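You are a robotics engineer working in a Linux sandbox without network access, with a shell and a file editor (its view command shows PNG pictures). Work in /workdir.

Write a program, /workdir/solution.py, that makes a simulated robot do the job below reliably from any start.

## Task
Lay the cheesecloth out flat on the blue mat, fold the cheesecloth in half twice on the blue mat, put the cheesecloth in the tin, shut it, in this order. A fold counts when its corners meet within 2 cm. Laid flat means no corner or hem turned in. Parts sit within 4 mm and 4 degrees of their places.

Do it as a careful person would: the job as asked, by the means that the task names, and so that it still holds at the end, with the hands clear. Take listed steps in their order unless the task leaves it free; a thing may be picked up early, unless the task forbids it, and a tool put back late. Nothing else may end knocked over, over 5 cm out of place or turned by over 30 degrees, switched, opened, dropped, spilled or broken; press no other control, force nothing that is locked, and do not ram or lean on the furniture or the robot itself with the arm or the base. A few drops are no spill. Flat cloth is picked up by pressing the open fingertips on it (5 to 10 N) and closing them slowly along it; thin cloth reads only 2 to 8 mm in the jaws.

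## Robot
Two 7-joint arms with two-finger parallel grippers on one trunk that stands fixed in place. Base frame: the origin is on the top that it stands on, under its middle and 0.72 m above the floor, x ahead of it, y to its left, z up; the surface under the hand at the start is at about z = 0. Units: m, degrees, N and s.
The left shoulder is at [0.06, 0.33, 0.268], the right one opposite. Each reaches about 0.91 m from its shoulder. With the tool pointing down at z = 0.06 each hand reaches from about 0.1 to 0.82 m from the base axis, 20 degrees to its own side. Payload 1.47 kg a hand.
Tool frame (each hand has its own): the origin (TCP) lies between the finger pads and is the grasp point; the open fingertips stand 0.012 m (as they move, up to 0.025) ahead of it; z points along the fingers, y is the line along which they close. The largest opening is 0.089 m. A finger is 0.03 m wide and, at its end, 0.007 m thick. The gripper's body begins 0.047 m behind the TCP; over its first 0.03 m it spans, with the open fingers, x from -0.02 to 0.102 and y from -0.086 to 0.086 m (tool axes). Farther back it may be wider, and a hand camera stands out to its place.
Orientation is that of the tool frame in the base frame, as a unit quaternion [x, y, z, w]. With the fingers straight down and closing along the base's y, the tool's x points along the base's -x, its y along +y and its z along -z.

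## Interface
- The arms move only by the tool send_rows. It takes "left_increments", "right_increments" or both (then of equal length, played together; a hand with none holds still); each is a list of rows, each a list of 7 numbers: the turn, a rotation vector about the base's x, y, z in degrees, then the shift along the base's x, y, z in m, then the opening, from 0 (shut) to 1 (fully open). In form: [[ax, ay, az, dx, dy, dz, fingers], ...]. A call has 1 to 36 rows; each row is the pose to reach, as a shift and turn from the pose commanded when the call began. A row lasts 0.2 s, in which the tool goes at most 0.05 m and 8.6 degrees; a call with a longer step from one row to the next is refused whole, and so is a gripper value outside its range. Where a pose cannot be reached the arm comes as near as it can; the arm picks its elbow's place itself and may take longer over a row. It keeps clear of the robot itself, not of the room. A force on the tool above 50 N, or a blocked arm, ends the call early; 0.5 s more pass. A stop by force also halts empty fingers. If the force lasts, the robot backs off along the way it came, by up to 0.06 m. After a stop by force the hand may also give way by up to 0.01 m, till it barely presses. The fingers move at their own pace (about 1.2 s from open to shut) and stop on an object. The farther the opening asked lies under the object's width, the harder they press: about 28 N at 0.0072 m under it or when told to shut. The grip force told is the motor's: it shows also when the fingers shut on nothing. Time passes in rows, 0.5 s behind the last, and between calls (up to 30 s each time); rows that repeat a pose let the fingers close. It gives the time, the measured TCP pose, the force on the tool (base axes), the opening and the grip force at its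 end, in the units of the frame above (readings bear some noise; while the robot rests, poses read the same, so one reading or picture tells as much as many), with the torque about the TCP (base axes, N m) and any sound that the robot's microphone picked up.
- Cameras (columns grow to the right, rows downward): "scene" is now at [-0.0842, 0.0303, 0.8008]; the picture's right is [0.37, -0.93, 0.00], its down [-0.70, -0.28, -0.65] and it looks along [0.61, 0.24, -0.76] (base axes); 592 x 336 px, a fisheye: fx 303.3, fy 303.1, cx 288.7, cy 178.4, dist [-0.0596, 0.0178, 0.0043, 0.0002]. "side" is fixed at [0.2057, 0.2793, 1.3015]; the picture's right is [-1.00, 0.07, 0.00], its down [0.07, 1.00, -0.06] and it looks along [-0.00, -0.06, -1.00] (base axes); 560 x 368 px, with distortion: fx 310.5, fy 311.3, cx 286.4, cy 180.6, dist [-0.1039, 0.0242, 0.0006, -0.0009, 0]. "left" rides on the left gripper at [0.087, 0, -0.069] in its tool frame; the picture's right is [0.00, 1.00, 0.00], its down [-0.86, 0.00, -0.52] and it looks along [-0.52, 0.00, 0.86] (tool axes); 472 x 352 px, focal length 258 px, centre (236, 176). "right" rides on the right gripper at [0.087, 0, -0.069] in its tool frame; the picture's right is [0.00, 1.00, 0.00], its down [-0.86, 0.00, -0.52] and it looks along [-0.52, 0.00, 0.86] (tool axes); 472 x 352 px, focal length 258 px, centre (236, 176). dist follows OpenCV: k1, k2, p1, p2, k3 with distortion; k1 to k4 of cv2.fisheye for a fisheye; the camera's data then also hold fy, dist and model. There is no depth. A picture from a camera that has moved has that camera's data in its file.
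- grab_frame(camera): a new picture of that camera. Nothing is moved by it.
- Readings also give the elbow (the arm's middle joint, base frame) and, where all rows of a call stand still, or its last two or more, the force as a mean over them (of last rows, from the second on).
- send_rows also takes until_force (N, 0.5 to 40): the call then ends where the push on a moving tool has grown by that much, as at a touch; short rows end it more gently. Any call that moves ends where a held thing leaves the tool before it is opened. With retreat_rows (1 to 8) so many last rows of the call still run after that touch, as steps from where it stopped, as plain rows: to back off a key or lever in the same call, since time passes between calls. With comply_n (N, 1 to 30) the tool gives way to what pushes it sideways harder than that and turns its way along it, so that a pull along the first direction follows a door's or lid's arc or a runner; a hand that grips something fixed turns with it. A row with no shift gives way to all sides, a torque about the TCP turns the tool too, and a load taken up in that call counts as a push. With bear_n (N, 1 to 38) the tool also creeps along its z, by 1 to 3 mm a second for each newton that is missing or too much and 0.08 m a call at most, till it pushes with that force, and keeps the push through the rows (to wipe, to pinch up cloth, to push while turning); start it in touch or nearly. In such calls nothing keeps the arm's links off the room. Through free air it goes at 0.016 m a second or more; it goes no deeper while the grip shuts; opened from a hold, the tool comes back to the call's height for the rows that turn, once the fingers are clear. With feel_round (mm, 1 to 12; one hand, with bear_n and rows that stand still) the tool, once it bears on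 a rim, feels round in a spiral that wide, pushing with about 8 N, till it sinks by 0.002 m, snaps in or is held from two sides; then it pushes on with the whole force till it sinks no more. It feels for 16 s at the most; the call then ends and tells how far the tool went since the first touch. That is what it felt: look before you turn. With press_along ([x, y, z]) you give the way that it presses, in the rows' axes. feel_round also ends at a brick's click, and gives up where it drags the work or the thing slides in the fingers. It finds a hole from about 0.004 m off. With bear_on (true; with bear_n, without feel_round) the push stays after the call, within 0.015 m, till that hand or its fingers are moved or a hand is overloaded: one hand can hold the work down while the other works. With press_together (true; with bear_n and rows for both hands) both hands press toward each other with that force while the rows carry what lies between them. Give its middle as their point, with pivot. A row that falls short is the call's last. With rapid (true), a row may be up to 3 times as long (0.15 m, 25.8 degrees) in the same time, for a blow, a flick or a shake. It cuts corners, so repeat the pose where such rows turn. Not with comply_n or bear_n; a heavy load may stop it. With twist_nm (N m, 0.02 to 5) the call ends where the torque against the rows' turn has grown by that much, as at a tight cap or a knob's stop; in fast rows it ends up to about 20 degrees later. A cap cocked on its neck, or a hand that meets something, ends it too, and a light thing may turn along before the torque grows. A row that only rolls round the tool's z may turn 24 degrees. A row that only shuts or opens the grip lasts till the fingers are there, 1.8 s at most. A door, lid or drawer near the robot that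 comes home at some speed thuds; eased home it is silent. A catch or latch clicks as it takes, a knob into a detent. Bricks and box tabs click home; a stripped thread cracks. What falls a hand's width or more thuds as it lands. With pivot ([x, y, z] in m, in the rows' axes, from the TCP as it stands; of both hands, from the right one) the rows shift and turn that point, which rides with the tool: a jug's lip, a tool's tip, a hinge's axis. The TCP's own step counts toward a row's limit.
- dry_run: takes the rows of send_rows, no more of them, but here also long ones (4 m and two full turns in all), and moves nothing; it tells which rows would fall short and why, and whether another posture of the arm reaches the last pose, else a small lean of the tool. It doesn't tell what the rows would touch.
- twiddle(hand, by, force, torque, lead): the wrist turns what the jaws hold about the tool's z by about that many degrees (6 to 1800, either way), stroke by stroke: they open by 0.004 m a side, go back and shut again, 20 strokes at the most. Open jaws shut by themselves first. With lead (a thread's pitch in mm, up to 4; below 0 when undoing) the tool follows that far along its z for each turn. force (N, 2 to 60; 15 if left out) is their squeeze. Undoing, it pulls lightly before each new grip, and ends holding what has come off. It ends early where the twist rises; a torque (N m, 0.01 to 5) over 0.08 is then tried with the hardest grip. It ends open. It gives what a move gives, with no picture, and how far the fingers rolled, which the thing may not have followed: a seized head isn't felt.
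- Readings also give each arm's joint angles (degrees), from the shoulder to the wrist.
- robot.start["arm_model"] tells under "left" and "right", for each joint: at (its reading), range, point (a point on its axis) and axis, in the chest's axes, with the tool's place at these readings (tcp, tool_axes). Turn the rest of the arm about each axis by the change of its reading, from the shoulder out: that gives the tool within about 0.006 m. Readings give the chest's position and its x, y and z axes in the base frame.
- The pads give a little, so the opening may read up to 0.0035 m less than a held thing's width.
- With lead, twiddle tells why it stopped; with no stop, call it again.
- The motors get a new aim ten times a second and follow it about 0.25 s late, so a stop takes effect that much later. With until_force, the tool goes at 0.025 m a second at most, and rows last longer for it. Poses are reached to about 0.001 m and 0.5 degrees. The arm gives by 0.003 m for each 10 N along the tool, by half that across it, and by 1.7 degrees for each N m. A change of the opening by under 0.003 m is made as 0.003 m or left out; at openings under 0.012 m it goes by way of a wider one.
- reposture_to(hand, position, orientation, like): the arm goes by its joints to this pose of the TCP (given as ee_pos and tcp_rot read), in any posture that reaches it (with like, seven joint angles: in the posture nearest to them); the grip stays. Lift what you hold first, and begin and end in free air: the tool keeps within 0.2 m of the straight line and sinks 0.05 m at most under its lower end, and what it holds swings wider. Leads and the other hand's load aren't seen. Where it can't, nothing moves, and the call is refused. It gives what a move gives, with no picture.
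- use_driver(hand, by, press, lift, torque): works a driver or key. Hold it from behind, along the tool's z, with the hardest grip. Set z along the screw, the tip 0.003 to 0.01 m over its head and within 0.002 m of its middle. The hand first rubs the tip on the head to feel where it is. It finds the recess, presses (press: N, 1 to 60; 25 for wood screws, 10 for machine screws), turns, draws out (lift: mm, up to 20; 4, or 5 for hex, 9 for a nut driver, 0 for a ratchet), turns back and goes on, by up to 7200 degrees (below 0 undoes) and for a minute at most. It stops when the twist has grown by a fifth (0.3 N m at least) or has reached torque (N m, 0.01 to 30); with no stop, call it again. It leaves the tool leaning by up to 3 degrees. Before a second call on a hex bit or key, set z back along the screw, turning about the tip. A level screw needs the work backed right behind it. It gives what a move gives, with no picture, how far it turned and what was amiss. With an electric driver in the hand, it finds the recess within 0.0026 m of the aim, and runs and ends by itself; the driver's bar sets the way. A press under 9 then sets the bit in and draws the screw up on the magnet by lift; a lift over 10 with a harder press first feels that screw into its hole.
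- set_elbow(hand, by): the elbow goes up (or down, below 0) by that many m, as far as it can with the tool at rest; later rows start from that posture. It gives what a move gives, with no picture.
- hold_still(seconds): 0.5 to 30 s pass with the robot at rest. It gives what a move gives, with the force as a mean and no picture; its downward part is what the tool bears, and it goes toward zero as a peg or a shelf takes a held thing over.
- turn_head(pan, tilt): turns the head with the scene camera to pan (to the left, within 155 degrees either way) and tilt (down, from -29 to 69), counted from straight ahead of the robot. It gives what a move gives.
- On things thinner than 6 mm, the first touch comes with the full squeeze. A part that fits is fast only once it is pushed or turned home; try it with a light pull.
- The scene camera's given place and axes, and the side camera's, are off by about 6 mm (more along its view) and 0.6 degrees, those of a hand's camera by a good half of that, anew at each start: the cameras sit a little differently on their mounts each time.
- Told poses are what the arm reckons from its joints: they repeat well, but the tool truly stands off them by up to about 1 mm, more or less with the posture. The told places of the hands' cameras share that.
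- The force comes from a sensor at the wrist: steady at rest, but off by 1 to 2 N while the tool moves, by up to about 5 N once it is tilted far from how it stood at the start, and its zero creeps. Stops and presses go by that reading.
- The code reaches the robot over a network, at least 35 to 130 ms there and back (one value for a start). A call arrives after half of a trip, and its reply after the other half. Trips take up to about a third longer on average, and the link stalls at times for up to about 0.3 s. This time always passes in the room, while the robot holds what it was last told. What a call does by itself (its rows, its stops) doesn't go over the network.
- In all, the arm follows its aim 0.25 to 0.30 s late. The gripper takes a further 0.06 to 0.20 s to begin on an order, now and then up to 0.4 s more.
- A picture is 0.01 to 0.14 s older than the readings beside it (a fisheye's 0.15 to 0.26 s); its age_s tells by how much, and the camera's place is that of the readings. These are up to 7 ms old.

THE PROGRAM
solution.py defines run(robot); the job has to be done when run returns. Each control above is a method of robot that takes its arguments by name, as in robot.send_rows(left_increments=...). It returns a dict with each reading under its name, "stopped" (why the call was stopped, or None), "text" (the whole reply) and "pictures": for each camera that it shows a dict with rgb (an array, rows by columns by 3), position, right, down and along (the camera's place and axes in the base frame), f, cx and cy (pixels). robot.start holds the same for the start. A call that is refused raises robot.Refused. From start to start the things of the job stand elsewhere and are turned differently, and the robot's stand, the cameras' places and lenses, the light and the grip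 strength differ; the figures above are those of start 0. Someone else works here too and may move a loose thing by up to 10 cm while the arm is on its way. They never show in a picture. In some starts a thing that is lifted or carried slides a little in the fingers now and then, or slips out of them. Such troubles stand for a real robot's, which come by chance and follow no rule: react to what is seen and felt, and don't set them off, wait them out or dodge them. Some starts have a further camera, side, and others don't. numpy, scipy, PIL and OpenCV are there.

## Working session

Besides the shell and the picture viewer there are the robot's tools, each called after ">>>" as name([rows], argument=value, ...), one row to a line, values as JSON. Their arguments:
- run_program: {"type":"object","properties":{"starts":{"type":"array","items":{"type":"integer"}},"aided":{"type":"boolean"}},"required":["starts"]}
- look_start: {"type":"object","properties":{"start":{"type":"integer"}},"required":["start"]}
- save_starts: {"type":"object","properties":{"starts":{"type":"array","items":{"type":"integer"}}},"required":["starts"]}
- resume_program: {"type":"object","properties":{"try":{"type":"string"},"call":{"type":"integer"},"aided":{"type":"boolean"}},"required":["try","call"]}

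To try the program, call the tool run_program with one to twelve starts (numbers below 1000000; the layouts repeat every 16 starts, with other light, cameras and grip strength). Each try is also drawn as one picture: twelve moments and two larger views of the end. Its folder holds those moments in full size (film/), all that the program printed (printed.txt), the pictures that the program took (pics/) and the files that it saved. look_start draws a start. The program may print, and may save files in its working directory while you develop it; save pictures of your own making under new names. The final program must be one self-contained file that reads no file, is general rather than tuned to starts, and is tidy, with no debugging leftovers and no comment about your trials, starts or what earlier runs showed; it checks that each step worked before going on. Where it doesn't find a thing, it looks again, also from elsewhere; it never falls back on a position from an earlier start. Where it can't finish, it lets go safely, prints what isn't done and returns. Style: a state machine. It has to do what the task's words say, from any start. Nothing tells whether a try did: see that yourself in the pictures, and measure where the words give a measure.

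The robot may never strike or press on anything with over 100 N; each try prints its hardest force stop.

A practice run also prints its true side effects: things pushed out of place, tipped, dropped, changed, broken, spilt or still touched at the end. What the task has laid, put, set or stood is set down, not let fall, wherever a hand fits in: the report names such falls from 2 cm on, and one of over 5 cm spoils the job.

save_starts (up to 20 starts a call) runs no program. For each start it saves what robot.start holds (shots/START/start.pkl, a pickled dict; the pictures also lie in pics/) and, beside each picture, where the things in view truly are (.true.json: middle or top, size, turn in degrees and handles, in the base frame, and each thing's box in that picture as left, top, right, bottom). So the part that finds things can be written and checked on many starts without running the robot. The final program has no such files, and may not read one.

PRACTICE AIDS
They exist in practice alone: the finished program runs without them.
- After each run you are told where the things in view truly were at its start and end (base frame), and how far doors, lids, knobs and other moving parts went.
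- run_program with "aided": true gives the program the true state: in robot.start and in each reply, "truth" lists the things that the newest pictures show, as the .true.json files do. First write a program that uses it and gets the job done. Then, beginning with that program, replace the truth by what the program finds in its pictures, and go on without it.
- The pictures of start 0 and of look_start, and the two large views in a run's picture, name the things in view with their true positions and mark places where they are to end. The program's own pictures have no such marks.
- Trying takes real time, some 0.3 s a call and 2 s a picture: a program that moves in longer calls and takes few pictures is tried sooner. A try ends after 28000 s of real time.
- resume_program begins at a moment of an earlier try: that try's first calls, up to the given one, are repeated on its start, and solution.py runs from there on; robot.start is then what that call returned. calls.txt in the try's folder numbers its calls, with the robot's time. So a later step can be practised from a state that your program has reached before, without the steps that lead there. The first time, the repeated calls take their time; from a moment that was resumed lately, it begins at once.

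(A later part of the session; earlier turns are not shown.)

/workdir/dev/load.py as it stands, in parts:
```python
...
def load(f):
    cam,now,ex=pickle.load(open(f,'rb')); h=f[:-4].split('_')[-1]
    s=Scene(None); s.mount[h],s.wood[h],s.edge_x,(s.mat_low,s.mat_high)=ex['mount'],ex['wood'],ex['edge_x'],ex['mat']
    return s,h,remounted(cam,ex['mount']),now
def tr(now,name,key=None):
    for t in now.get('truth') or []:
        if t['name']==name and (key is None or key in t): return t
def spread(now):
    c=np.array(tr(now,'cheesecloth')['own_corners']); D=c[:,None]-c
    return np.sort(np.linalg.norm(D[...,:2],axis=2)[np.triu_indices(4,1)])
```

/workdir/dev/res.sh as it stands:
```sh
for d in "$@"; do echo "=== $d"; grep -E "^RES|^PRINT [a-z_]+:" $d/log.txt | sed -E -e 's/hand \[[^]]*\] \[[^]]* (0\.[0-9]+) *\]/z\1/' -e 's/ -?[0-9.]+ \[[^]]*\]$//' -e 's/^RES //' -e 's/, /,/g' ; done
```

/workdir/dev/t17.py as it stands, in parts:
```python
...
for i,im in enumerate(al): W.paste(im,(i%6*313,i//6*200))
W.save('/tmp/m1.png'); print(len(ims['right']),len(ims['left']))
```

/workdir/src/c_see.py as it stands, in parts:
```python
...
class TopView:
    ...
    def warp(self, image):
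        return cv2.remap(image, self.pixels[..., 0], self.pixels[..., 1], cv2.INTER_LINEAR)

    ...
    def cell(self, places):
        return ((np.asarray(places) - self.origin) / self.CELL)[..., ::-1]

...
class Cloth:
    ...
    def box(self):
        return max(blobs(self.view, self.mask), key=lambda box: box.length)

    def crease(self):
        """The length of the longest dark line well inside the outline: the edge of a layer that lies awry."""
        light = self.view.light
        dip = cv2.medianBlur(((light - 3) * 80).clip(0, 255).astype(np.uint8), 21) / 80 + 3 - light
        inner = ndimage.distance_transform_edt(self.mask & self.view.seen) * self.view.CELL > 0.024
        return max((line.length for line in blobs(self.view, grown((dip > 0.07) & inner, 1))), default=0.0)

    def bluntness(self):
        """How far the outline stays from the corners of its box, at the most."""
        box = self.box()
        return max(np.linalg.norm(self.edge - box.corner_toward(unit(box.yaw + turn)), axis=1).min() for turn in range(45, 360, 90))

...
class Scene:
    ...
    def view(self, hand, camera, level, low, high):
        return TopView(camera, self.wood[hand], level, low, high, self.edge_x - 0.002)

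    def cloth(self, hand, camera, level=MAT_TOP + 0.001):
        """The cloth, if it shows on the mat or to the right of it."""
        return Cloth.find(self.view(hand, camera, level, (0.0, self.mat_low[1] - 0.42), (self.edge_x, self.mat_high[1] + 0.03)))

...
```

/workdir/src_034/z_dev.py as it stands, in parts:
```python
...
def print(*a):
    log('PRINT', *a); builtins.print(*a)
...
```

```bash
cd /workdir; for n in 164 165 166 167 168 170 174; do echo == $n; grep -E "^RES (land|freed|swept|press|pressed|folded)" runs/035_start$n/log.txt | cut -c1-150; grep -m1 "follow" runs/035_start$n/log.txt; done; cat src/z_resume.py; cat dev/mock.py
```

```text
== 164
RES swept hand [0.465 0.402 0.011] [0.46  0.378 0.004] [[5, -3, 0], [1, 8, 2], [0, 6, 5]] 2D 12 3D 12 g 0.0403 0.0396 0.4 [-0.01, 0.08, 0.0]
RES press hand [0.461 0.387 0.008] [0.46  0.378 0.003] [[5, -2, 1], [2, 7, 6], [0, -1, 13]] 2D 9 3D 13 g 0.0409 0.0396 7.7 [-0.13, 0.17, -0.02]
RES folded hand [0.46  0.388 0.054] [0.459 0.378 0.004] [[5, -2, 1], [2, 7, 9], [1, 0, 15]] 2D 9 3D 15 g 0.0403 0.0399 0.6 [0.01, 0.1, 0.0]
RES land hand [0.44  0.36  0.012] [0.457 0.377 0.004] [[-10, -23, 8], [-18, -8, 23], [-19, -6, 26]] 2D 25 3D 33 g 0.0036 0.0888 0.6 [0.04, 0.07, -0.05
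RES freed hand [0.453 0.375 0.018] [0.457 0.376 0.004] [[-2, -13, 1], [1, 9, 16], [0, 3, 20]] 2D 22 3D 27 g 0.0399 0.0888 0.0 [0.1, 0.12, -0.08]
RES land hand [0.44  0.359 0.011] [0.459 0.38  0.005] [[-13, -26, 6], [-19, -11, 26], [-16, -13, 30]] 2D 29 3D 36 g 0.0036 0.0888 0.2 [0.06, 0.13, -0.
RES freed hand [0.454 0.373 0.017] [0.459 0.379 0.004] [[-2, -14, 1], [0, 8, 15], [0, -2, 20]] 2D 22 3D 26 g 0.0403 0.0888 -0.1 [0.07, 0.14, -0.07]
RES land hand [0.445 0.358 0.012] [0.462 0.384 0.005] [[-10, -29, 0], [-13, -21, 21], [-12, -22, 26]] 2D 31 3D 36 g 0.004 0.0888 0.7 [0.08, 0.15, -0.0
RES freed hand [0.458 0.373 0.018] [0.462 0.384 0.005] [[-9, -30, 1], [4, 2, 12], [3, -7, 19]] 2D 35 3D 36 g 0.0403 0.0888 -0.2 [0.05, 0.17, -0.07]
RES land hand [0.443 0.633 0.016] [0.442 0.636 0.015] [[7, -9, -1], [13, 5, 26], [10, 2, 22]] 2D 15 3D 31 g 0.005 0.0888 0.1 [0.02, 0.2, -0.09]
RES freed hand [0.452 0.641 0.021] [0.459 0.653 0.025] [[-7, -20, -17], [6, 2, 12], [1, -8, 8]] 2D 26 3D 39 g 0.0238 0.0888 0.0 [0.07, 0.15, -0.11]
RES swept hand [0.475 0.665 0.014] [0.493 0.686 0.005] [[-16, -26, 2], [9, 4, 9], [2, -8, 13]] 2D 39 3D 40 g 0.0 0.0888 0.4 [0.02, 0.1, -0.02]
RES press hand [0.463 0.652 0.007] [0.495 0.689 0.007] [[-15, -27, -1], [7, 1, 15], [0, -13, 16]] 2D 36 3D 39 g 0.0 0.0888 8.0 [0.01, 0.1, -0.02]
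RES pressed hand [0.461 0.65  0.092] [0.495 0.689 0.005] [[-16, -27, 2], [8, 3, 12], [1, -12, 16]] 2D 38 3D 40 g 0.0 0.0888 0.2 [0.0, 0.1, -0.02]
     follow B([0.4011 0.5903] yaw -0.0 0.2169 x 0.2169 top 0.0000)
== 165
RES swept hand [0.45  0.397 0.011] [0.46  0.373 0.004] [[5, -1, 1], [5, -3, 3], [-6, -4, 6]] 2D 11 3D 12 g 0.0395 0.04 0.0 [0.03, 0.07, 0.02]
RES press hand [0.451 0.381 0.008] [0.46  0.373 0.004] [[5, -1, 0], [6, -3, 2], [-5, -4, 2]] 2D 11 3D 11 g 0.0405 0.04 7.8 [-0.22, 0.11, -0.01]
RES folded hand [0.45  0.381 0.054] [0.46  0.373 0.004] [[5, -1, 1], [5, -5, 10], [-4, -7, 13]] 2D 11 3D 16 g 0.0395 0.0405 0.0 [0.01, 0.07, 0.0]
RES land hand [0.434 0.622 0.015] [0.431 0.627 0.017] [[4, -4, -2], [16, 3, 31], [13, 6, 33]] 2D 16 3D 37 g 0.0045 0.0887 0.7 [0.04, 0.06, -0.03]
RES freed hand [0.441 0.63  0.02 ] [0.437 0.633 0.018] [[12, 3, -3], [17, 9, 23], [10, 1, 29]] 2D 19 3D 32 g 0.024 0.0887 -0.4 [0.01, 0.09, -0.03]
RES swept hand [0.476 0.664 0.014] [0.478 0.672 0.005] [[6, 1, 1], [8, 3, 6], [8, 1, 9]] 2D 9 3D 12 g 0.0 0.0887 0.0 [0.01, 0.05, 0.0]
RES press hand [0.463 0.651 0.008] [0.479 0.673 0.005] [[6, 1, 1], [7, 1, 8], [7, -2, 13]] 2D 7 3D 15 g 0.0 0.0887 7.3 [0.0, 0.08, 0.01]
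RES pressed hand [0.461 0.649 0.093] [0.478 0.672 0.005] [[6, 0, 1], [7, 1, 12], [7, -4, 17]] 2D 8 3D 19 g 0.0 0.0887 -0.3 [0.03, 0.08, 0.01]
     follow B([0.4022 0.5896] yaw 0.1 0.2159 x 0.2159 top 0.0000)
== 166
RES swept hand [0.448 0.346 0.011] [0.458 0.33  0.004] [[-1, 2, 1], [8, -2, 3], [-18, -36, 18]] 2D 43 3D 45 g 0.04 0.0396 0.3 [-0.02, 0.07, 0.01]
RES press hand [0.449 0.331 0.008] [0.459 0.33  0.004] [[-1, 2, 2], [7, -2, 6], [-22, -39, 8]] 2D 47 3D 47 g 0.0405 0.0396 7.2 [-0.17, 0.09, -0.01]
RES folded hand [0.448 0.332 0.055] [0.458 0.33  0.004] [[-1, 2, 1], [7, -2, 9], [-19, -35, 19]] 2D 42 3D 45 g 0.04 0.0396 0.3 [0.02, 0.09, 0.0]
RES land hand [0.434 0.571 0.016] [0.433 0.573 0.016] [[-1, 4, 3], [10, 2, 16], [7, -1, 15]] 2D 11 3D 19 g 0.0044 0.0888 0.4 [0.07, -0.07, 0.02]
RES freed hand [0.442 0.579 0.021] [0.439 0.58  0.021] [[5, 12, 0], [18, 9, 12], [3, -9, 13]] 2D 23 3D 25 g 0.0237 0.0888 0.0 [0.12, 0.02, -0.05]
RES swept hand [0.477 0.614 0.014] [0.465 0.606 0.005] [[-2, 3, 1], [2, 0, 5], [-7, -18, 26]] 2D 22 3D 33 g 0.0 0.0888 0.1 [0.06, -0.02, 0.0]
RES press hand [0.464 0.6   0.007] [0.468 0.607 0.004] [[-2, 3, 1], [2, 0, 2], [-10, -21, 11]] 2D 25 3D 27 g 0.0 0.0888 8.8 [0.0, 0.05, 0.0]
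RES pressed hand [0.463 0.599 0.093] [0.466 0.606 0.005] [[-2, 3, 1], [2, 0, 4], [-13, -24, 20]] 2D 29 3D 35 g 0.0 0.0888 0.2 [0.03, 0.01, -0.01]
     follow B([0.4023 0.5392] yaw -0.1 0.2169 x 0.2169 top 0.0000)
== 167
RES swept hand [0.455 0.405 0.012] [0.452 0.386 0.004] [[2, -2, 1], [0, 0, 3], [-8, -1, 5]] 2D 10 3D 11 g 0.0396 0.0396 0.0 [0.01, 0.0, 0.0]
RES press hand [0.451 0.39  0.008] [0.452 0.387 0.004] [[2, -2, 1], [0, 0, 3], [-8, -2, 6]] 2D 10 3D 11 g 0.04 0.0396 8.1 [-0.22, 0.06, -0.02]
RES folded hand [0.45  0.39  0.055] [0.452 0.387 0.004] [[3, -2, 1], [1, 0, 7], [-5, -6, 18]] 2D 9 3D 20 g 0.0396 0.0396 0.0 [-0.01, 0.02, -0.01]
RES land hand [0.383 0.622 0.016] [0.383 0.625 0.019] [[1, -2, -3], [4, 3, 10], [9, 11, 36]] 2D 15 3D 42 g 0.0048 0.0889 0.5 [-0.04, -0.15, 0.06]
RES freed hand [0.391 0.63  0.021] [0.396 0.638 0.021] [[2, -1, -5], [5, 5, 9], [0, -6, 32]] 2D 12 3D 37 g 0.0244 0.0889 -0.2 [-0.04, -0.04, 0.01]
RES swept hand [0.426 0.664 0.014] [0.406 0.651 0.005] [[6, 1, 1], [7, 4, 2], [7, -3, 23]] 2D 8 3D 24 g 0.0 0.0889 0.2 [0.01, 0.0, 0.0]
RES press hand [0.413 0.651 0.008] [0.409 0.652 0.004] [[6, 1, 1], [8, 4, 1], [9, 0, 2]] 2D 9 3D 9 g 0.0 0.0889 7.5 [-0.04, 0.01, 0.0]
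RES pressed hand [0.411 0.65  0.094] [0.408 0.651 0.005] [[6, 2, 1], [8, 4, 2], [5, -4, 20]] 2D 9 3D 21 g 0.0 0.0889 0.2 [-0.06, -0.06, 0.01]
     follow B([0.3513 0.5894] yaw 0.1 0.2174 x 0.2174 top 0.0000)
== 168
RES swept hand [0.445 0.404 0.011] [0.444 0.399 0.004] [[6, 3, 2], [8, 2, 4], [3, -5, 5]] 2D 9 3D 9 g 0.04 0.0397 0.6 [-0.03, 0.07, 0.01]
RES press hand [0.445 0.387 0.008] [0.445 0.399 0.004] [[5, 2, 4], [8, -2, 12], [4, -12, 16]] 2D 14 3D 20 g 0.0403 0.0397 8.4 [-0.25, 0.04, -0.01]
RES folded hand [0.444 0.388 0.055] [0.445 0.399 0.004] [[6, 2, 3], [9, -1, 12], [5, -11, 17]] 2D 13 3D 21 g 0.04 0.04 0.3 [0.0, 0.05, 0.0]
RES land hand [0.388 0.626 0.016] [0.384 0.632 0.014] [[5, -3, 6], [6, -3, 9], [14, 2, 32]] 2D 14 3D 35 g 0.0038 0.089 1.0 [-0.05, 0.02, 0.02]
RES freed hand [0.396 0.634 0.021] [0.392 0.643 0.016] [[6, 0, 3], [13, 0, 7], [12, -11, 31]] 2D 16 3D 35 g 0.024 0.089 0.1 [-0.09, 0.05, 0.01]
RES swept hand [0.427 0.665 0.014] [0.429 0.683 0.005] [[7, 0, 1], [18, 9, 7], [24, -1, 26]] 2D 24 3D 35 g 0.0 0.089 0.3 [-0.03, 0.08, 0.0]
RES press hand [0.414 0.653 0.008] [0.431 0.686 0.005] [[7, -1, 3], [14, 6, 8], [22, -6, 28]] 2D 23 3D 36 g 0.0 0.089 8.1 [-0.06, 0.0, 0.01]
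RES pressed hand [0.412 0.651 0.093] [0.431 0.685 0.005] [[6, 0, 3], [15, 7, 7], [23, -4, 26]] 2D 23 3D 35 g 0.0 0.089 0.4 [0.01, 0.04, 0.0]
     follow B([0.3523 0.5906] yaw 0.1 0.2167 x 0.2167 top 0.0000)
== 170
RES swept hand [0.465 0.348 0.01 ] [0.458 0.335 0.004] [[4, -1, 1], [-1, 3, 4], [-1, 4, 6]] 2D 7 3D 9 g 0.0394 0.0401 0.5 [0.07, -0.01, -0.01]
RES press hand [0.46  0.333 0.008] [0.458 0.335 0.004] [[4, -1, 1], [-1, 2, 8], [0, -2, 14]] 2D 6 3D 14 g 0.0401 0.0401 8.7 [-0.18, 0.1, -0.04]
RES folded hand [0.459 0.333 0.055] [0.458 0.335 0.004] [[3, -1, 3], [-2, 2, 11], [-1, -1, 16]] 2D 6 3D 16 g 0.0394 0.0405 0.4 [0.04, 0.03, 0.0]
RES land hand [0.438 0.573 0.016] [0.441 0.572 0.017] [[4, 0, 6], [6, 14, 29], [6, 14, 35]] 2D 15 3D 38 g 0.0041 0.0887 0.8 [0.1, 0.04, -0.06]
RES freed hand [0.446 0.581 0.021] [0.454 0.587 0.026] [[6, 1, 0], [-1, 7, 18], [-4, 1, 20]] 2D 10 3D 22 g 0.0235 0.0887 0.7 [0.15, 0.05, -0.06]
RES swept hand [0.476 0.611 0.014] [0.466 0.6   0.005] [[2, 2, 0], [2, 7, 11], [3, 3, 15]] 2D 7 3D 16 g 0.0 0.0887 0.6 [0.1, 0.05, -0.01]
RES press hand [0.464 0.599 0.007] [0.467 0.601 0.004] [[2, 3, 1], [3, 8, 2], [5, 5, 3]] 2D 9 3D 9 g 0.0 0.0887 7.7 [0.03, 0.01, -0.01]
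RES pressed hand [0.462 0.597 0.093] [0.466 0.601 0.005] [[3, 3, 1], [3, 7, 9], [4, 3, 13]] 2D 8 3D 14 g 0.0 0.0887 0.2 [0.11, 0.01, 0.0]
     follow B([0.4018 0.5373] yaw 0.0 0.2165 x 0.2165 top 0.0000)
== 174
RES swept hand [0.451 0.298 0.011] [0.461 0.268 0.004] [[5, -2, 0], [3, 3, 2], [-11, -4, 13]] 2D 16 3D 21 g 0.04 0.0403 0.3 [-0.05, -0.05, -0.01]
RES press hand [0.452 0.282 0.007] [0.462 0.269 0.003] [[5, -2, 1], [3, 2, 2], [-10, -2, 3]] 2D 15 3D 15 g 0.0403 0.0403 8.1 [-0.3, 0.02, -0.03]
RES folded hand [0.451 0.283 0.053] [0.462 0.269 0.004] [[4, -2, 0], [2, 2, 1], [-9, -7, 15]] 2D 14 3D 20 g 0.04 0.0403 0.2 [-0.09, -0.03, 0.0]
RES land hand [0.445 0.246 0.012] [0.464 0.263 0.004] [[-16, -19, 8], [-14, -15, 24], [-17, -11, 27]] 2D 25 3D 34 g 0.0035 0.0888 0.4 [-0.07, -0.04, 0
RES freed hand [0.459 0.26  0.017] [0.464 0.264 0.004] [[-3, -8, 2], [0, -1, 16], [-7, -4, 22]] 2D 9 3D 23 g 0.0403 0.0888 0.2 [-0.1, -0.03, 0.04]
RES land hand [0.444 0.533 0.016] [0.445 0.534 0.016] [[3, -3, 0], [8, 8, 25], [8, 7, 28]] 2D 12 3D 30 g 0.0045 0.0888 0.1 [-0.05, -0.07, 0.05]
RES freed hand [0.453 0.541 0.021] [0.458 0.549 0.017] [[4, -4, -3], [6, 8, 19], [3, 1, 22]] 2D 12 3D 26 g 0.0243 0.0888 0.1 [-0.11, -0.06, 0.08]
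RES swept hand [0.477 0.565 0.014] [0.474 0.56  0.005] [[2, 3, 0], [1, 9, 7], [3, 5, 8]] 2D 9 3D 11 g 0.0 0.0888 0.2 [-0.11, -0.08, -0.01]
RES press hand [0.465 0.552 0.007] [0.476 0.56  0.004] [[2, 5, 2], [0, 9, 3], [2, 6, 5]] 2D 9 3D 9 g 0.0 0.0888 7.5 [-0.16, -0.03, -0.01]
RES pressed hand [0.462 0.551 0.093] [0.475 0.56  0.005] [[2, 4, 0], [0, 9, 6], [1, 3, 14]] 2D 9 3D 14 g 0.0 0.0888 -0.1 [-0.14, -0.05, -0.01]
     follow B([0.4027 0.4904] yaw 0.2 0.2176 x 0.2176 top 0.0000)

import glob
def resumed(robot, tag):
    """fills in what a resumed start lacks; gives the saved calibration"""
    n = start_no(); first = pickle.load(open(f'/workdir/shots/{n if os.path.exists(f"/workdir/shots/{n}") else n % 16}/start.pkl', 'rb'))
    pk = {f: pickle.load(open(f, 'rb')) for f in sorted(glob.glob(f'/workdir/runs/{tag}_start{n}/p0*.pkl')) if 'survey' not in f}
    t = robot.start.get('time')
    now = min((p[1] for p in pk.values()), key=lambda x: abs(x['time'] - t))
    for k, v in {**first, **now}.items(): robot.start.setdefault(k, v)
    job = Job(robot); s = job.scene
    for f, p in pk.items():
        h = f[:-4].split('_')[-1]; s.mount[h], s.wood[h], s.edge_x, (s.mat_low, s.mat_high) = p[2]['mount'], p[2]['wood'], p[2]['edge_x'], p[2]['mat']
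    job.surveyed = True; job.body.elbow_limit = s.mat_high[0] - 0.58
    job.cloth_at = np.array(truth(job.body, 'cheesecloth')['centre'][:2]) if truth(job.body, 'cheesecloth') else (s.mat_low + s.mat_high) / 2
    return job
def spread(body):
    c = np.array(truth(body, 'cheesecloth')['own_corners']); d = np.linalg.norm(c[:, None] - c, axis=2).max()
    return f'spread {d*1e3:.0f} rel {((c - c[c[:, 2].argmin()]) * 1e3).round().astype(int).tolist()}'
"""kinematic stand-in for the robot: draws rough pictures, checks that the program runs"""
import sys,pickle,os,numpy as np,glob,json,types,cv2
from scipy.spatial.transform import Rotation
src=open('/workdir/solution.py').read()
n=int(sys.argv[1]); os.makedirs(f'/tmp/mock/000_start{n}',exist_ok=True); os.chdir(f'/tmp/mock/000_start{n}')
for f in glob.glob('*'): os.remove(f)
mod=types.ModuleType('sol'); sys.modules['sol']=mod; G=mod.__dict__; exec(src,G)
T={}
for f in glob.glob(f'/workdir/shots/{n%16}/pics/*.true.json'):
    for t in json.load(open(f))['things']: T.setdefault(t['name'],{}).update(t)
U=G['unit']; m=np.array(T['blue mat']['top'][:2]); far=m[0]+0.19
tin=m+[0.077,0.34]
LID={'c':np.array(T['tin lid']['centre'][:2]) if 'tin lid' in T else np.array([0.05,0.62]),'yaw':T.get('tin lid',{}).get('yaw',30),'top':0.018}
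class R:
    class Refused(Exception): pass
    def __init__(s):
        s.start=pickle.load(open(f'/workdir/shots/{n%16}/start.pkl','rb')); s.start['truth']=[{'name':'cheesecloth','own_corners':[[*(tin+0.07),0.01]]*4,'centre':[0,0,0]}]
        s.now=dict(s.start); s.m={h:G['ArmModel'](h,s.start['arm_model'][h],np.array(s.start['chest position'])) for h in G['HANDS']}
    def rep(s,dt,stopped=None): s.now['time']+=dt; return {**s.now,'text':'','stopped':stopped,'pictures':{}}
    def set(s,h,p,r,like=None):
        P=types.SimpleNamespace(pos=p,rot=r); s.now[h+'_joint angles']=s.m[h].solve(like or s.now[h+'_joint angles'],P,8)[0].tolist()
        s.now[h+'_ee_pos']=p.tolist(); s.now[h+'_tcp_rot']=r.as_quat().tolist()
    def send_rows(s,**a):
        st=G['STATE'][0]; stopped=None
        for h in G['HANDS']:
            rows=a.get(h+'_increments')
            if not rows: continue
            if 'until_force' in a: rows=rows[:max(1,len(rows)*(1 if st=='lay' else 2)//3)]; stopped='touch'
            assert len(rows)<=36; p0=np.array(s.now[h+'_ee_pos']); r0=Rotation.from_quat(s.now[h+'_tcp_rot']); last=(p0,r0)
            for row in rows:
                p,r=p0+row[3:6],Rotation.from_rotvec(row[:3],degrees=True)*r0
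                assert np.linalg.norm(p-last[0])<=0.05 and np.degrees((r*last[1].inv()).magnitude())<=8.6 and 0<=row[6]<=1,row
                s.set(h,p,r); last=(p,r); s.now[h+'_finger_gap']=max(0.011 if st in('take_lid','shut') else 0.003,row[6]*0.0887)
            k=len(rows)
        return s.rep(k*0.2+0.6,stopped)
    def hold_still(s,seconds): return s.rep(seconds)
    def reposture_to(s,hand,position,orientation,like): s.set(hand,np.array(position),Rotation.from_quat(orientation),like); return s.rep(3)
    def grab_frame(s,camera):
        r=s.rep(0.1); job=G['JOB'][0]; st=G['STATE'][0]
        rot=Rotation.from_quat(s.now[camera+'_tcp_rot']); cam=dict(position=np.array(s.now[camera+'_ee_pos'])+rot.apply([0.087,0,-0.069]),right=rot.apply([0,1,0]),down=rot.apply([-0.856,0,-0.517]),along=rot.apply([-0.517,0,0.856]),f=258.4,cx=236,cy=176)
        v,u=np.mgrid[:352*2,:472*2]; px=np.c_[u.ravel(),v.ravel()]/2-0.25; img=np.zeros((len(px),3),np.uint8); img[:]=(120,120,125)
        def poly(p,c,z=0.003):
            q=G['on_level'](cam,px,z); p=np.array(p); s_=np.array([G['cross'](b-a,q-a) for a,b in zip(p,np.roll(p,-1,0))])
            img[((s_>0).all(0)|(s_<0).all(0))]=c
        sq=np.array([[1,1],[-1,1],[-1,-1],[1,-1]]); rs=lambda c,y,a,b: c+(sq*[a,b])@np.array([U(y),U(y+90)])
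        poly(rs([far+.03-1,0],0,1,2),(170,140,95),0); poly(m+sq*[0.19,0.2],(55,85,150))
        x=np.clip(far-0.12,0.32,0.38); A=np.array(T['cheesecloth']['own_corners'][3][:2]); d=G['heading'](A-T['cheesecloth']['centre'][:2])
        c=np.array([max(far-0.022-0.149,0.16+0.125),m[1]-0.025])
        shape={'take_trailing_corner':np.array([[x,-0.27],[x+0.09,0.0],[x,0.09],[x-0.09,0]]),
          'take_side_corner':np.array([[far,-0.21],[far,0.18],[far-0.21,-0.02]])}.get(st)
        if shape is None: shape=[np.array([A,A+0.11*U(d+135),A+0.2*U(d+160),A+0.22*U(d+180),A+0.2*U(d+200),A+0.11*U(d+225)]),c+sq*0.149,[min(far,.47)-.088,c[1]]+sq*[0.077,0.149],[min(far,.47)-.088,c[1]+.075]+sq*0.076,0][min(job.stage,3)]
        intin=st in('check_stowed','take_lid','shut','check_shut')
        if not intin and not (st in('fold_twice','stow') and s.now['left_finger_gap']<0.01): poly(shape,(190,180,140),0.004)
        poly(tin+sq*0.107,(175,178,185),0.05)
        if intin: poly(tin+sq*0.076,(190,180,140),0.014)
        L=LID if st!='check_shut' else {'c':tin,'yaw':90,'top':0.053}
        poly(rs(L['c'],L['yaw'],.112,.112),(175,178,185),L['top']); poly(rs(L['c'],L['yaw'],.04,.007),(30,70,160),L['top']+0.02)
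        cam['rgb']=cv2.resize(img.reshape(704,944,3),(472,352),interpolation=cv2.INTER_AREA); r['pictures']={camera:cam}
        return r
G['run'](R())
```

```bash
cd /workdir; for n in 172 177; do echo == $n; grep PRINT runs/035_start$n/log.txt | cut -c1-400 | head -8; tail -6 runs/035_start$n/moves.txt | cut -c1-330; done; cat dev/t19.py dev/load.py
```

```text
== 172
PRINT assess: reposture_to was refused: it found no way there; nothing moved
PRINT assess: reposture_to was refused: it found no way there; nothing moved
PRINT assess: reposture_to was refused: it found no way there; nothing moved
PRINT assess: reposture_to was refused: it found no way there; nothing moved
PRINT assess: reposture_to was refused: it found no way there; nothing moved
PRINT Not done: fold it once, fold it again, put it in the tin, shut the tin
PRINT ['give_up'] 408
114.6 +4.4 send_rows move<carry<lay | l [0.1597 0.3968 0.0283] -181 [-35.   0.] g2.7 J[32, -22, -53, 166, -27, 66, 5] F[0.4, 0.1, -0.1] | r [0.1604 0.1891 0.0277] -180 [ 0. -0.] g3.0 J[56, 28, 25, 114, -17, 42, 91] F[0.0, -0.1, 0.0]
115.8 +1.2 send_rows move<carry<lay | l [0.1443 0.3969 0.013 ] -181 [-40.   0.] g2.7 J[37, -11, -56, 166, -22, 62, 1] F[3.4, 0.5, 15.7] | r [0.1395 0.19   0.0095] -179 [-0.  0.] g3.0 J[56, 30, 27, 115, -20, 39, 94] F[0.0, 0.0, 0.1]
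118.3 +2.5 send_rows rub<lay | l [0.1438 0.4178 0.0119] -181 [-40.   0.] g40.7 J[34, -9, -58, 165, -24, 61, -2] F[1.3, 0.5, 8.7] | r [0.1397 0.1692 0.008 ] -179 [-0.  0.] g39.5 J[54, 27, 27, 120, -20, 37, 94] F[-0.3, 0.1, 0.1]
119.9 +1.6 send_rows move<withdraw<lay | l [0.1675 0.4445 0.1   ] -181 [-17. -18.] g40.3 J[8, -51, -55, 160, -31, 85, -15] F[-0.5, -0.1, -0.2] | r [0.1399 0.1691 0.0978] -179 [ 0. -0.] g39.5 J[51, 16, 32, 117, -11, 49, 89] F[-0.4, 0.1, 0.0]
121.1 +1.2 send_rows move<withdraw<free_hands<recover | l [0.1699 0.4468 0.1905] -181 [-17. -18.] g40.3 J[9, -55, -44, 149, -22, 100, -14] F[-0.1, 0.1, -0.3]
122.3 +1.2 send_rows move<withdraw<free_hands<recover | r [0.1403 0.1695 0.1885] -179 [0. 0.] g39.5 J[50, 9, 33, 110, -6, 62, 84] F[0.0, -0.4, -0.1]
== 177
PRINT lay: stopped in row 3 (left hand): the held thing left the tool; the commanded pose is now the measured one
PRINT assess: reposture_to was refused: it found no way there; nothing moved
PRINT assess: reposture_to was refused: it found no way there; nothing moved
PRINT assess: reposture_to was refused: it found no way there; nothing moved
PRINT assess: reposture_to was refused: it found no way there; nothing moved
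PRINT Not done: lay the cloth out flat, fold it once, fold it again, put it in the tin, shut the tin
PRINT ['give_up'] 418
117.2 +4.4 send_rows move<carry<lay | l [0.1604 0.3962 0.0284] -182 [-35.  -0.] g2.8 J[30, -21, -51, 167, -26, 66, 4] F[-0.3, -1.6, -1.1] | r [0.1595 0.19   0.0283] -181 [0. 0.] g2.8 J[58, 27, 22, 114, -16, 41, 91] F[0.2, 0.1, 0.8]
118.4 +1.2 send_rows move<carry<lay | l [0.1452 0.3963 0.0139] -182 [-40.  -0.] g2.8 J[35, -10, -54, 166, -21, 62, -1] F[4.2, -2.6, 18.8] | r [0.1403 0.1894 0.0089] -180 [-0. -0.] g2.8 J[60, 29, 22, 115, -17, 39, 93] F[0.2, 0.4, 0.5]
121.8 +3.4 send_rows rub<lay | l [0.1423 0.4162 0.0118] -182 [-40.   0.] g47.6 J[33, -9, -56, 165, -23, 61, -3] F[0.8, -1.6, 6.6] | r [0.1407 0.1694 0.0088] -180 [-0. -0.] g39.6 J[59, 26, 22, 120, -16, 37, 92] F[0.1, 0.5, 0.2]
122.9 +1.1 send_rows move<withdraw<lay | l [0.1546 0.4303 0.0593] -182 [-33.  -4.] g38.4 J[21, -31, -52, 164, -32, 76, -2] F[-0.2, -0.8, -0.9] | r [0.1399 0.1696 0.0575] -180 [-0.  0.] g39.6 J[57, 20, 25, 119, -12, 43, 90] F[-0.1, 0.6, 0.1] stopped in row 3 (left hand): the held thing left the tool; the commanded pose is now the
124.3 +1.4 send_rows move<withdraw<free_hands<recover | l [0.1693 0.4463 0.149 ] -182 [-17. -18.] g38.4 J[10, -56, -49, 155, -26, 94, -14] F[0.1, -0.3, -0.9]
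125.5 +1.2 send_rows move<withdraw<free_hands<recover | r [0.1402 0.1689 0.1474] -180 [-0.  0.] g39.6 J[55, 11, 27, 114, -6, 56, 86] F[0.0, 0.4, 0.3]
from load import *
for d in sorted(glob.glob('/workdir/runs/03[04]_*')):
    F=sorted(glob.glob(d+'/p*_check_stowed_left.pkl'))
    if not F: continue
    s,h,cam,now=load(F[-1]); t=Box(np.array(tr(now,'tin','centre')['centre'][:2]),0,.2,.2); c=s.cloth_in_tin(cam,t); b=c.box()
    print(d[14:],f'{b.length:.3f} {b.width:.3f} fill {c.area/b.length/b.width:.3f} crease {c.crease():.3f} blunt {c.bluntness():.3f}',round(spread(now)[-1]*1e3))
for f in sorted(glob.glob('/workdir/runs/03[04]_*/p*_assess_*.pkl')):
    s,h,cam,now=load(f); c=s.cloth(h,cam)
    if c is None: continue
    b=c.box()
    if c.area<0.85*b.length*b.width: continue
    print(f[14:],f'{b.length:.3f} {b.width:.3f} fill {c.area/b.length/b.width:.3f} crease {c.crease():.3f} blunt {c.bluntness():.3f}',(spread(now)[[0,1,5]]*1e3).round(),tr(now,'cheesecloth')['lies_open'])
for f in sorted(glob.glob('/workdir/runs/030_*/p*_stow_left.pkl')):
    s,h,cam,now=load(f)
    if now['left_ee_pos'][2]<0.2 or now['left_finger_gap']>0.02: continue
    print(f[14:],tr(now,'tin','centre')['centre'],s.spot_tin(cam))
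import sys,types,pickle,glob,re,numpy as np
np.set_printoptions(precision=4, suppress=True, linewidth=200)
mod=types.ModuleType('sol'); sys.modules['sol']=mod; G=mod.__dict__
exec(''.join(open(f'/workdir/src/{n}.py').read() for n in ('a_geo','b_body','c_see','d_job')),G)
from sol import *
def load(f):
    cam,now,ex=pickle.load(open(f,'rb')); h=f[:-4].split('_')[-1]
    s=Scene(None); s.mount[h],s.wood[h],s.edge_x,(s.mat_low,s.mat_high)=ex['mount'],ex['wood'],ex['edge_x'],ex['mat']
    return s,h,remounted(cam,ex['mount']),now
def tr(now,name,key=None):
    for t in now.get('truth') or []:
        if t['name']==name and (key is None or key in t): return t
def spread(now):
    c=np.array(tr(now,'cheesecloth')['own_corners']); D=c[:,None]-c
    return np.sort(np.linalg.norm(D[...,:2],axis=2)[np.triu_indices(4,1)])
```

```bash
cd /workdir; grep -h "PRINT" runs/03[0-5]_*/log.txt | sed -E 's/\[[^]]*\]//g' | cut -c1-170 | grep -v "^PRINT  *[0-9]" | sort | uniq -c | sort -rn | head -50
```

```text
     14 PRINT stow: a layer was missed
      9 PRINT assess: reposture_to was refused: it found no way there; nothing moved
      9 PRINT The cloth lies folded in the shut tin.
      7 PRINT Not done: lay the cloth out flat, fold it once, fold it again, put it in the tin, shut the tin
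      6 PRINT assess: the cloth does not lie as it should
      5 PRINT check_stowed: the packet does not lie folded in the tin
      4 PRINT take_heap: the left arm cannot go straight to 
      3 PRINT lay: the hands do not hold the ends of one hem
      3 PRINT check_stowed: the tin is not in sight
      2 PRINT take_heap: the heap was missed
      1 PRINT take_trailing_corner: the right arm cannot go straight to 
      1 PRINT take_trailing_corner: no two opposite corners were found
      1 PRINT lay: the hands would come too near each other
      1 PRINT lay: stopped in row 3 (left hand): the held thing left the tool; the commanded pose is now the measured one
      1 PRINT fold_once: the right hand holds no cloth
      1 PRINT check_shut: the lid is not in sight
      1 PRINT Not done: shut the tin
      1 PRINT Not done: fold it once, fold it again, put it in the tin, shut the tin
```

```bash
cd /workdir/dev; cat > t20.py <<'EOF'
from load import *
import cv2
tiles=[]
for f in sorted(glob.glob('/workdir/runs/03[045]_*/p*_assess_left.pkl')):
    s,h,cam,now=load(f); c=s.cloth(h,cam)
    if c is None: continue
    b=c.box()
    if b.length>0.2 : continue
    v=s.view(h,cam,0.008,b.middle-0.1,b.middle+0.1)
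    rgb=v.warp(cam['rgb'])[:200,:200]
    light=v.light
    dip = cv2.medianBlur(((light - 3) * 80).clip(0, 255).astype(np.uint8), 21) / 80 + 3 - light
    d=(np.clip(dip[:200,:200]*1500,0,255)).astype(np.uint8)
    im=np.hstack([rgb,np.dstack([d]*3)])[::-1].copy()
    for p in tr(now,'cheesecloth')['own_corners']:
        q=v.cell(np.array(p[:2])); cv2.circle(im,(int(q[0]),199-int(q[1])),2,(255,0,0),-1)
    cv2.putText(im,f"{f[14:26]} {spread(now)[-1]*1e3:.0f} c{c.crease()*1e3:.0f} b{c.bluntness()*1e3:.0f}",(2,195),0,0.45,(255,0,0),1)
    tiles.append(im)
print(len(tiles))
tiles=tiles[-24:]
while len(tiles)%4: tiles.append(np.zeros_like(tiles[0]))
M=np.vstack([np.hstack(tiles[i:i+4]) for i in range(0,len(tiles),4)])
cv2.imwrite('/tmp/m1.png',M[...,::-1])
EOF
python3 t20.py
```

```text
40
```

View /tmp/m1.png

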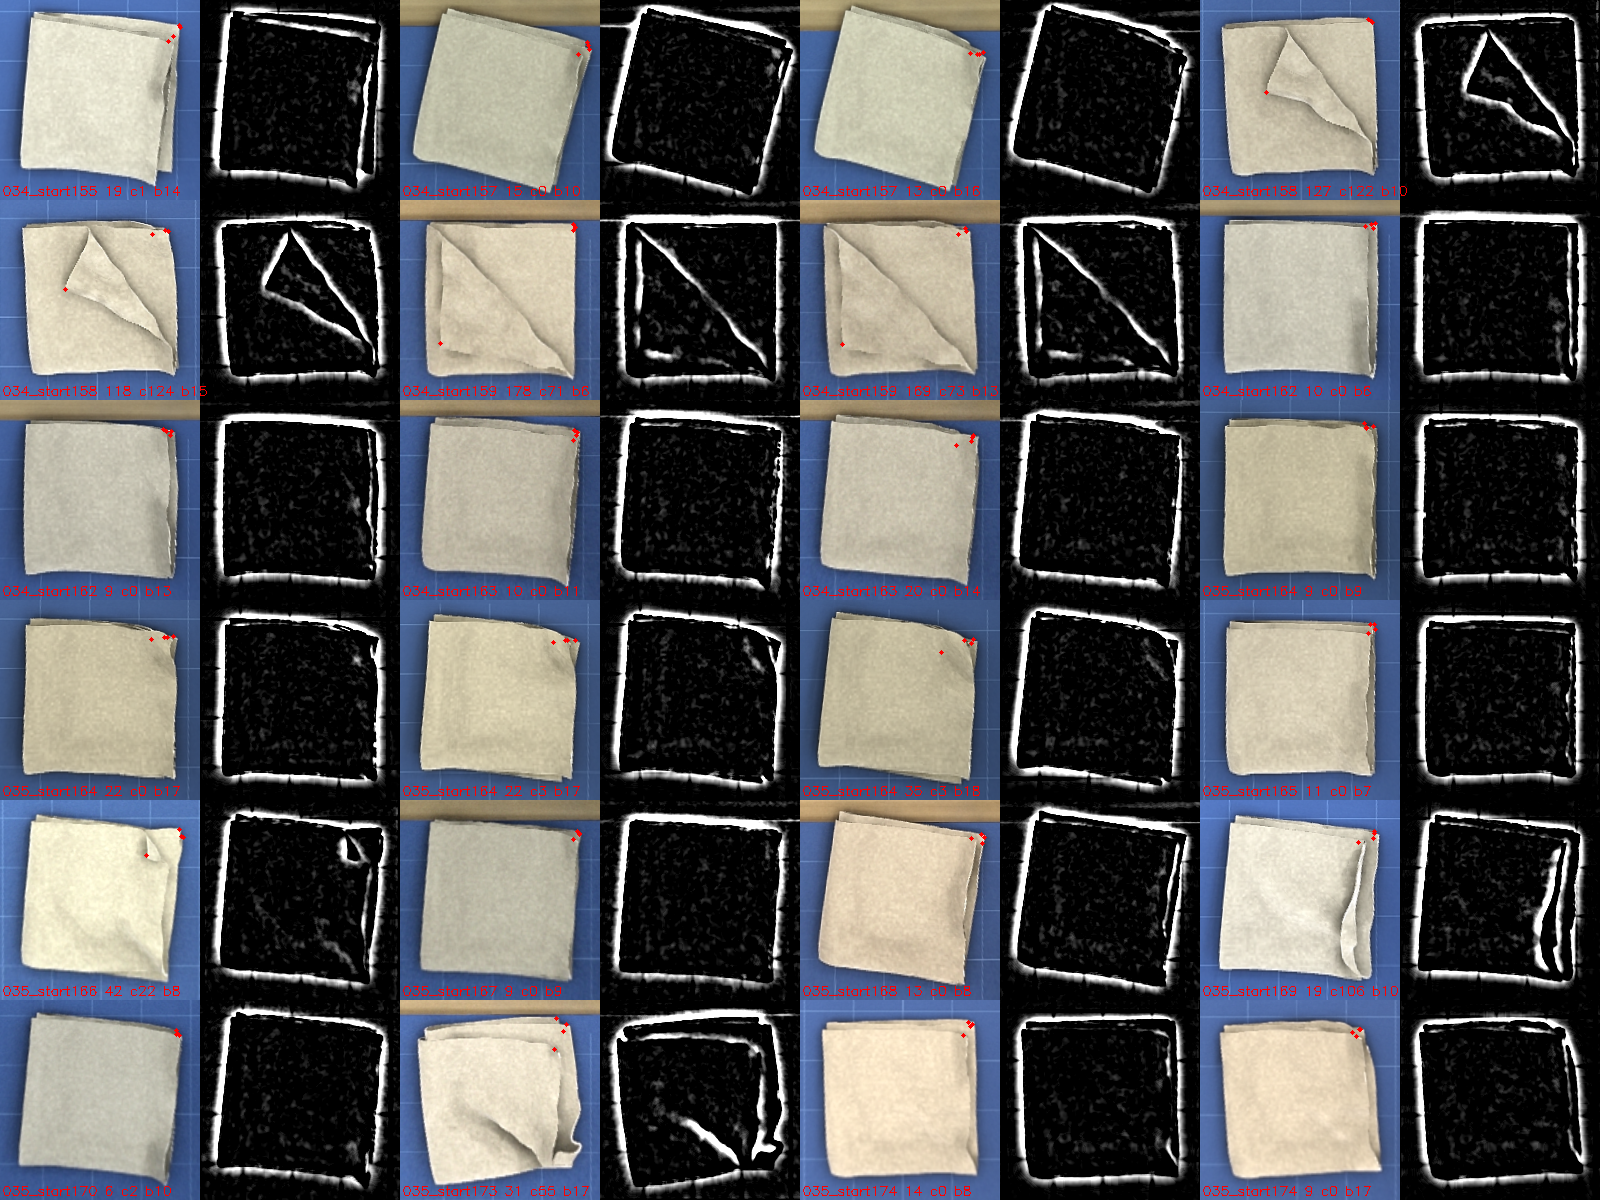

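```bash
cd /workdir; sh dev/res.sh runs/035_start173 runs/035_start169 runs/035_start170 runs/035_start167| head -70; grep -E "fold_twice" runs/035_start173/moves.txt | cut -c1-300; grep -E "scoop" runs/03[45]_*/log.txt | grep right | cut -c1-90
```

```text
=== runs/035_start173
0.04 20 0.055
strip z0.004 [[12,-5,1],[16,-299,3],[8,-298,0]] 2D 299 3D 299 g 0.0888 0.0888
rub lr z0.004 [[12,-6,1],[-2,-263,4],[-13,-267,0]] 2D 267 3D 267 g 0.0043 0.0056
peek z0.004 [[12,-6,1],[-4,-218,51],[-16,-222,47]] 2D 223 3D 227 g 0.0033 0.0026
swept z0.004 [[13,-7,0],[7,4,5],[-18,-11,15]] 2D 31 3D 35 g 0.0399 0.0396
press z0.003 [[14,-6,0],[7,5,5],[-18,-11,16]] 2D 32 3D 36 g 0.0409 0.0396
folded z0.004 [[13,-7,2],[7,3,10],[-18,-9,15]] 2D 31 3D 34 g 0.0399 0.0399
PRINT assess: the cloth does not lie as it should
=== runs/035_start169
0.03 0 0.045
strip z0.004 [[7,1,4],[8,-297,1],[2,-296,0]] 2D 298 3D 298 g 0.0888 0.0888
rub lr z0.004 [[8,0,5],[5,-268,4],[-1,-268,0]] 2D 268 3D 268 g 0.006 0.0033
peek z0.004 [[8,1,5],[2,-222,51],[-6,-221,45]] 2D 223 3D 228 g 0.006 0.0033
swept z0.004 [[8,2,2],[5,6,10],[-5,-10,18]] 2D 19 3D 24 g 0.0399 0.0399
press z0.004 [[8,2,1],[7,-1,16],[-2,-22,18]] 2D 26 3D 31 g 0.0405 0.0399
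folded z0.004 [[7,1,2],[5,1,15],[-4,-15,18]] 2D 19 3D 25 g 0.0399 0.0399
PRINT assess: the cloth does not lie as it should
=== runs/035_start170
0.04 20 0.045
strip z0.004 [[3,-1,4],[6,-296,0],[1,-298,0]] 2D 298 3D 298 g 0.0887 0.0887
rub lr z0.004 [[3,-1,4],[-7,-258,5],[-12,-259,0]] 2D 259 3D 259 g 0.0048 0.0044
peek z0.004 [[3,-1,4],[-11,-214,52],[-15,-215,47]] 2D 216 3D 221 g 0.0044 0.0044
swept z0.004 [[4,-1,1],[-1,3,4],[-1,4,6]] 2D 7 3D 9 g 0.0394 0.0401
press z0.004 [[4,-1,1],[-1,2,8],[0,-2,14]] 2D 6 3D 14 g 0.0401 0.0401
folded z0.004 [[3,-1,3],[-2,2,11],[-1,-1,16]] 2D 6 3D 16 g 0.0394 0.0405
rub l z0.005 [[3,0,7],[2,11,32],[2,10,38]] 2D 11 3D 39 g 0.0044 0.0887
peek z0.054 [[3,-1,7],[3,11,32],[2,10,38]] 2D 12 3D 39 g 0.0044 0.0887
land z0.017 [[4,0,6],[6,14,29],[6,14,35]] 2D 15 3D 38 g 0.0041 0.0887
freed z0.026 [[6,1,0],[-1,7,18],[-4,1,20]] 2D 10 3D 22 g 0.0235 0.0887
swept z0.005 [[2,2,0],[2,7,11],[3,3,15]] 2D 7 3D 16 g 0.0 0.0887
press z0.004 [[2,3,1],[3,8,2],[5,5,3]] 2D 9 3D 9 g 0.0 0.0887
pressed z0.005 [[3,3,1],[3,7,9],[4,3,13]] 2D 8 3D 14 g 0.0 0.0887
=== runs/035_start167
0.04 20 0.05
strip z0.004 [[2,-5,1],[8,-297,2],[6,-299,0]] 2D 299 3D 299 g 0.0884 0.0889
rub lr z0.004 [[2,-5,1],[0,-262,25],[-10,-263,0]] 2D 263 3D 263 g 0.0044 0.0029
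peek z0.004 [[2,-5,1],[-4,-218,73],[-15,-218,49]] 2D 219 3D 230 g 0.0035 0.0029
swept z0.004 [[2,-2,1],[0,0,3],[-8,-1,5]] 2D 10 3D 11 g 0.0396 0.0396
press z0.004 [[2,-2,1],[0,0,3],[-8,-2,6]] 2D 10 3D 11 g 0.04 0.0396
folded z0.004 [[3,-2,1],[1,0,7],[-5,-6,18]] 2D 9 3D 20 g 0.0396 0.0396
rub l z0.009 [[3,-2,-3],[4,3,11],[5,8,37]] 2D 10 3D 41 g 0.0053 0.0889
peek z0.058 [[2,-3,-4],[3,2,10],[6,8,36]] 2D 12 3D 42 g 0.0048 0.0889
land z0.019 [[1,-2,-3],[4,3,10],[9,11,36]] 2D 15 3D 42 g 0.0048 0.0889
freed z0.021 [[2,-1,-5],[5,5,9],[0,-6,32]] 2D 12 3D 37 g 0.0244 0.0889
swept z0.005 [[6,1,1],[7,4,2],[7,-3,23]] 2D 8 3D 24 g 0.0 0.0889
press z0.004 [[6,1,1],[8,4,1],[9,0,2]] 2D 9 3D 9 g 0.0 0.0889
pressed z0.005 [[6,2,1],[8,4,2],[5,-4,20]] 2D 9 3D 21 g 0.0 0.0889
177.2 +2.5 send_rows move<go<fold_twice | l [0.4491 0.1792 0.1006] -180 [-0.  0.] g88.8 J[34, -1, -13, 137, -1, 45, 22] F[-0.2, -0.3, 0.1]
181.2 +4.0 reposture_to reposture<hover<scoop<scoop<fold_twice | r [ 0.3334 -0.0086  0.1033] 0 [-0. -0.] g88.8 J[43, -1, 6, 135, 0, 46, -130] F[0.1, -0.3, -0.1]
183.7 +0.0 grab_frame picture<camera<scoop<scoop<fold_twice
186.1 +2.4 send_rows move<scoop<scoop<fold_twice | l [ 0.4441 -0.008   0.01  ] -160 [-1.  2.] g45.5 J[48, 26, -6, 116, 2, 40, 61] F[-0.6, -0.1, -0.2] | r [ 0.3334 -0.0102  0.0129] 0 [14.  3.] g46.5 J[48, 8, 1, 148, -35, 16, -98] F[0.0, -0.3, 0.2]
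190.6 +1.6 send_rows move<check_layers<fold_twice | l [0.4358 0.0549 0.0505] -160 [-3.  9.] g3.3 J[47, 18, -9, 120, -3, 51, 61] F[-0.5, -0.3, -0.4] | r [0.3362 0.0539 0.0578] 1 [14. 10.] g2.6 J[44, 6, 10, 142, -24, 16, -105] F[0.6, -0.4, -0.8]
190.6 +0.0 grab_frame picture<camera<check_layers<fold_twice
193.4 +2.8 send_rows move<carry<fold_twice | l [0.4382 0.1906 0.0696] -200 [ -8. -11.] g3.3 J[24, 4, -11, 136, 19, 47, -20] F[-3.0, -0.5, 0.0] | r [0.3392 0.1897 0.0752] -0 [13. 12.] g2.6 J[50, 22, 13, 116, -25, 27, -98] F[2.7, 0.3, -0.9]
193.4 +0.0 grab_frame picture<camera<fold_twice
195.5 +2.1 send_rows move<carry<fold_twice | l [0.4361 0.2331 0.0157] -200 [-4. -0.] g3.3 J[26, 8, -12, 142, 5, 34, -10] F[-3.9, -1.2, 2.9] | r [0.3356 0.2353 0.02  ] 0 [13. 15.] g2.6 J[55, 34, 10, 110, -30, 20, -92] F[3.1, -0.4, 1.1]
196.9 +1.4 send_rows fold_twice | l [0.4426 0.2535 0.0147] -200 [-3.  4.] g39.9 J[27, 9, -14, 142, -2, 33, -4] F[-0.3, -0.1, -0.2] | r [0.3328 0.2522 0.024 ] 0 [13. 20.] g39.9 J[56, 35, 8, 110, -28, 14, -92] F[0.3, -0.6, -1.0]
198.3 +1.4 send_rows move<fold_twice | r [0.3328 0.2529 0.0168] 0 [13. 20.] g39.9 J[56, 36, 8, 110, -29, 13, -92] F[0.4, -0.1, 0.7] stopped in row 4 (right hand): the force on the tool changed by as much as was asked; the commanded pose now lies on the row's line, as far along as the tool got
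200.6 +2.3 send_rows move<fold_twice | l [0.4593 0.2991 0.011 ] -200 [-2.  5.] g39.9 J[23, 11, -16, 141, -3, 32, -11] F[-0.4, -0.1, 0.0]
202.2 +1.6 send_rows move<press<fold_twice | l [0.4536 0.2841 0.012 ] -200 [-2.  5.] g39.9 J[24, 10, -15, 141, -3, 32, -8] F[-0.1, 0.0, 0.0]
204.1 +1.9 send_rows press<fold_twice | l [0.4544 0.2838 0.0054] -200 [-2.  4.] g40.9 J[23, 11, -15, 142, -2, 30, -10] F[-1.6, -1.0, 7.2]
206.1 +2.0 send_rows move<fold_twice | r [0.334  0.2982 0.0226] 0 [13. 22.] g39.9 J[58, 41, 9, 100, -28, 16, -91] F[0.5, -0.7, -0.9]
216.7 +10.6 hold_still fold_twice
218.0 +1.3 send_rows move<fold_twice | l [0.4531 0.2857 0.0522] -200 [-2.  5.] g39.9 J[24, 3, -16, 141, -5, 39, -8] F[-0.8, -0.3, -0.3] | r [0.334  0.2983 0.0732] 0 [13. 22.] g39.9 J[55, 35, 13, 101, -26, 21, -94] F[0.2, -0.9, -1.1]
219.8 +1.8 send_rows move<fold_twice | r [0.3334 0.0482 0.1131] 0 [13. 22.] g39.9 J[26, -6, 31, 150, 23, 10, -145] F[0.1, -0.8, -1.4]
runs/034_start150/log.txt:     scoop 0.0043 right [0.3359 0.0635 0.0071]
runs/034_start151/log.txt:     scoop 0.0059 right [0.3327 0.114  0.0084]
runs/034_start152/log.txt:     scoop 0.0044 right [0.332  0.126  0.0076]
runs/034_start153/log.txt:     scoop 0.0111 right [0.3379 0.0632 0.0081]
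runs/034_start154/log.txt:     scoop 0.0035 right [0.3381 0.0602 0.0075]
runs/034_start155/log.txt:     scoop 0.0119 right [0.3374 0.0682 0.0079]
runs/034_start157/log.txt:     scoop 0.0112 right [0.3363 0.0102 0.0087]
runs/034_start158/log.txt:     scoop 0.0061 right [0.3403 0.0161 0.0079]
runs/034_start159/log.txt:     scoop 0.0029 right [0.3327 0.1231 0.0075]
runs/034_start162/log.txt:     scoop 0.0064 right [0.3325 0.1257 0.0081]
runs/034_start163/log.txt:     scoop 0.0044 right [0.3356 0.1189 0.0073]
runs/035_start164/log.txt:     scoop 0.005 right [0.338  0.1195 0.008 ]
runs/035_start165/log.txt:     scoop 0.0107 right [0.3389 0.1082 0.0078]
runs/035_start166/log.txt:     scoop 0.0028 right [0.3393 0.0516 0.0071]
runs/035_start167/log.txt:     scoop 0.0029 right [0.3336 0.1189 0.0074]
runs/035_start168/log.txt:     scoop 0.0112 right [0.3316 0.1132 0.0083]
runs/035_start169/log.txt:     scoop 0.0033 right [0.3403 0.0545 0.0076]
runs/035_start170/log.txt:     scoop 0.0044 right [0.3363 0.0627 0.0075]
runs/035_start173/log.txt:     scoop 0.0056 right [0.3384 0.0124 0.0077]
runs/035_start174/log.txt:     scoop 0.0035 right [0.3366 0.0121 0.0075]
```

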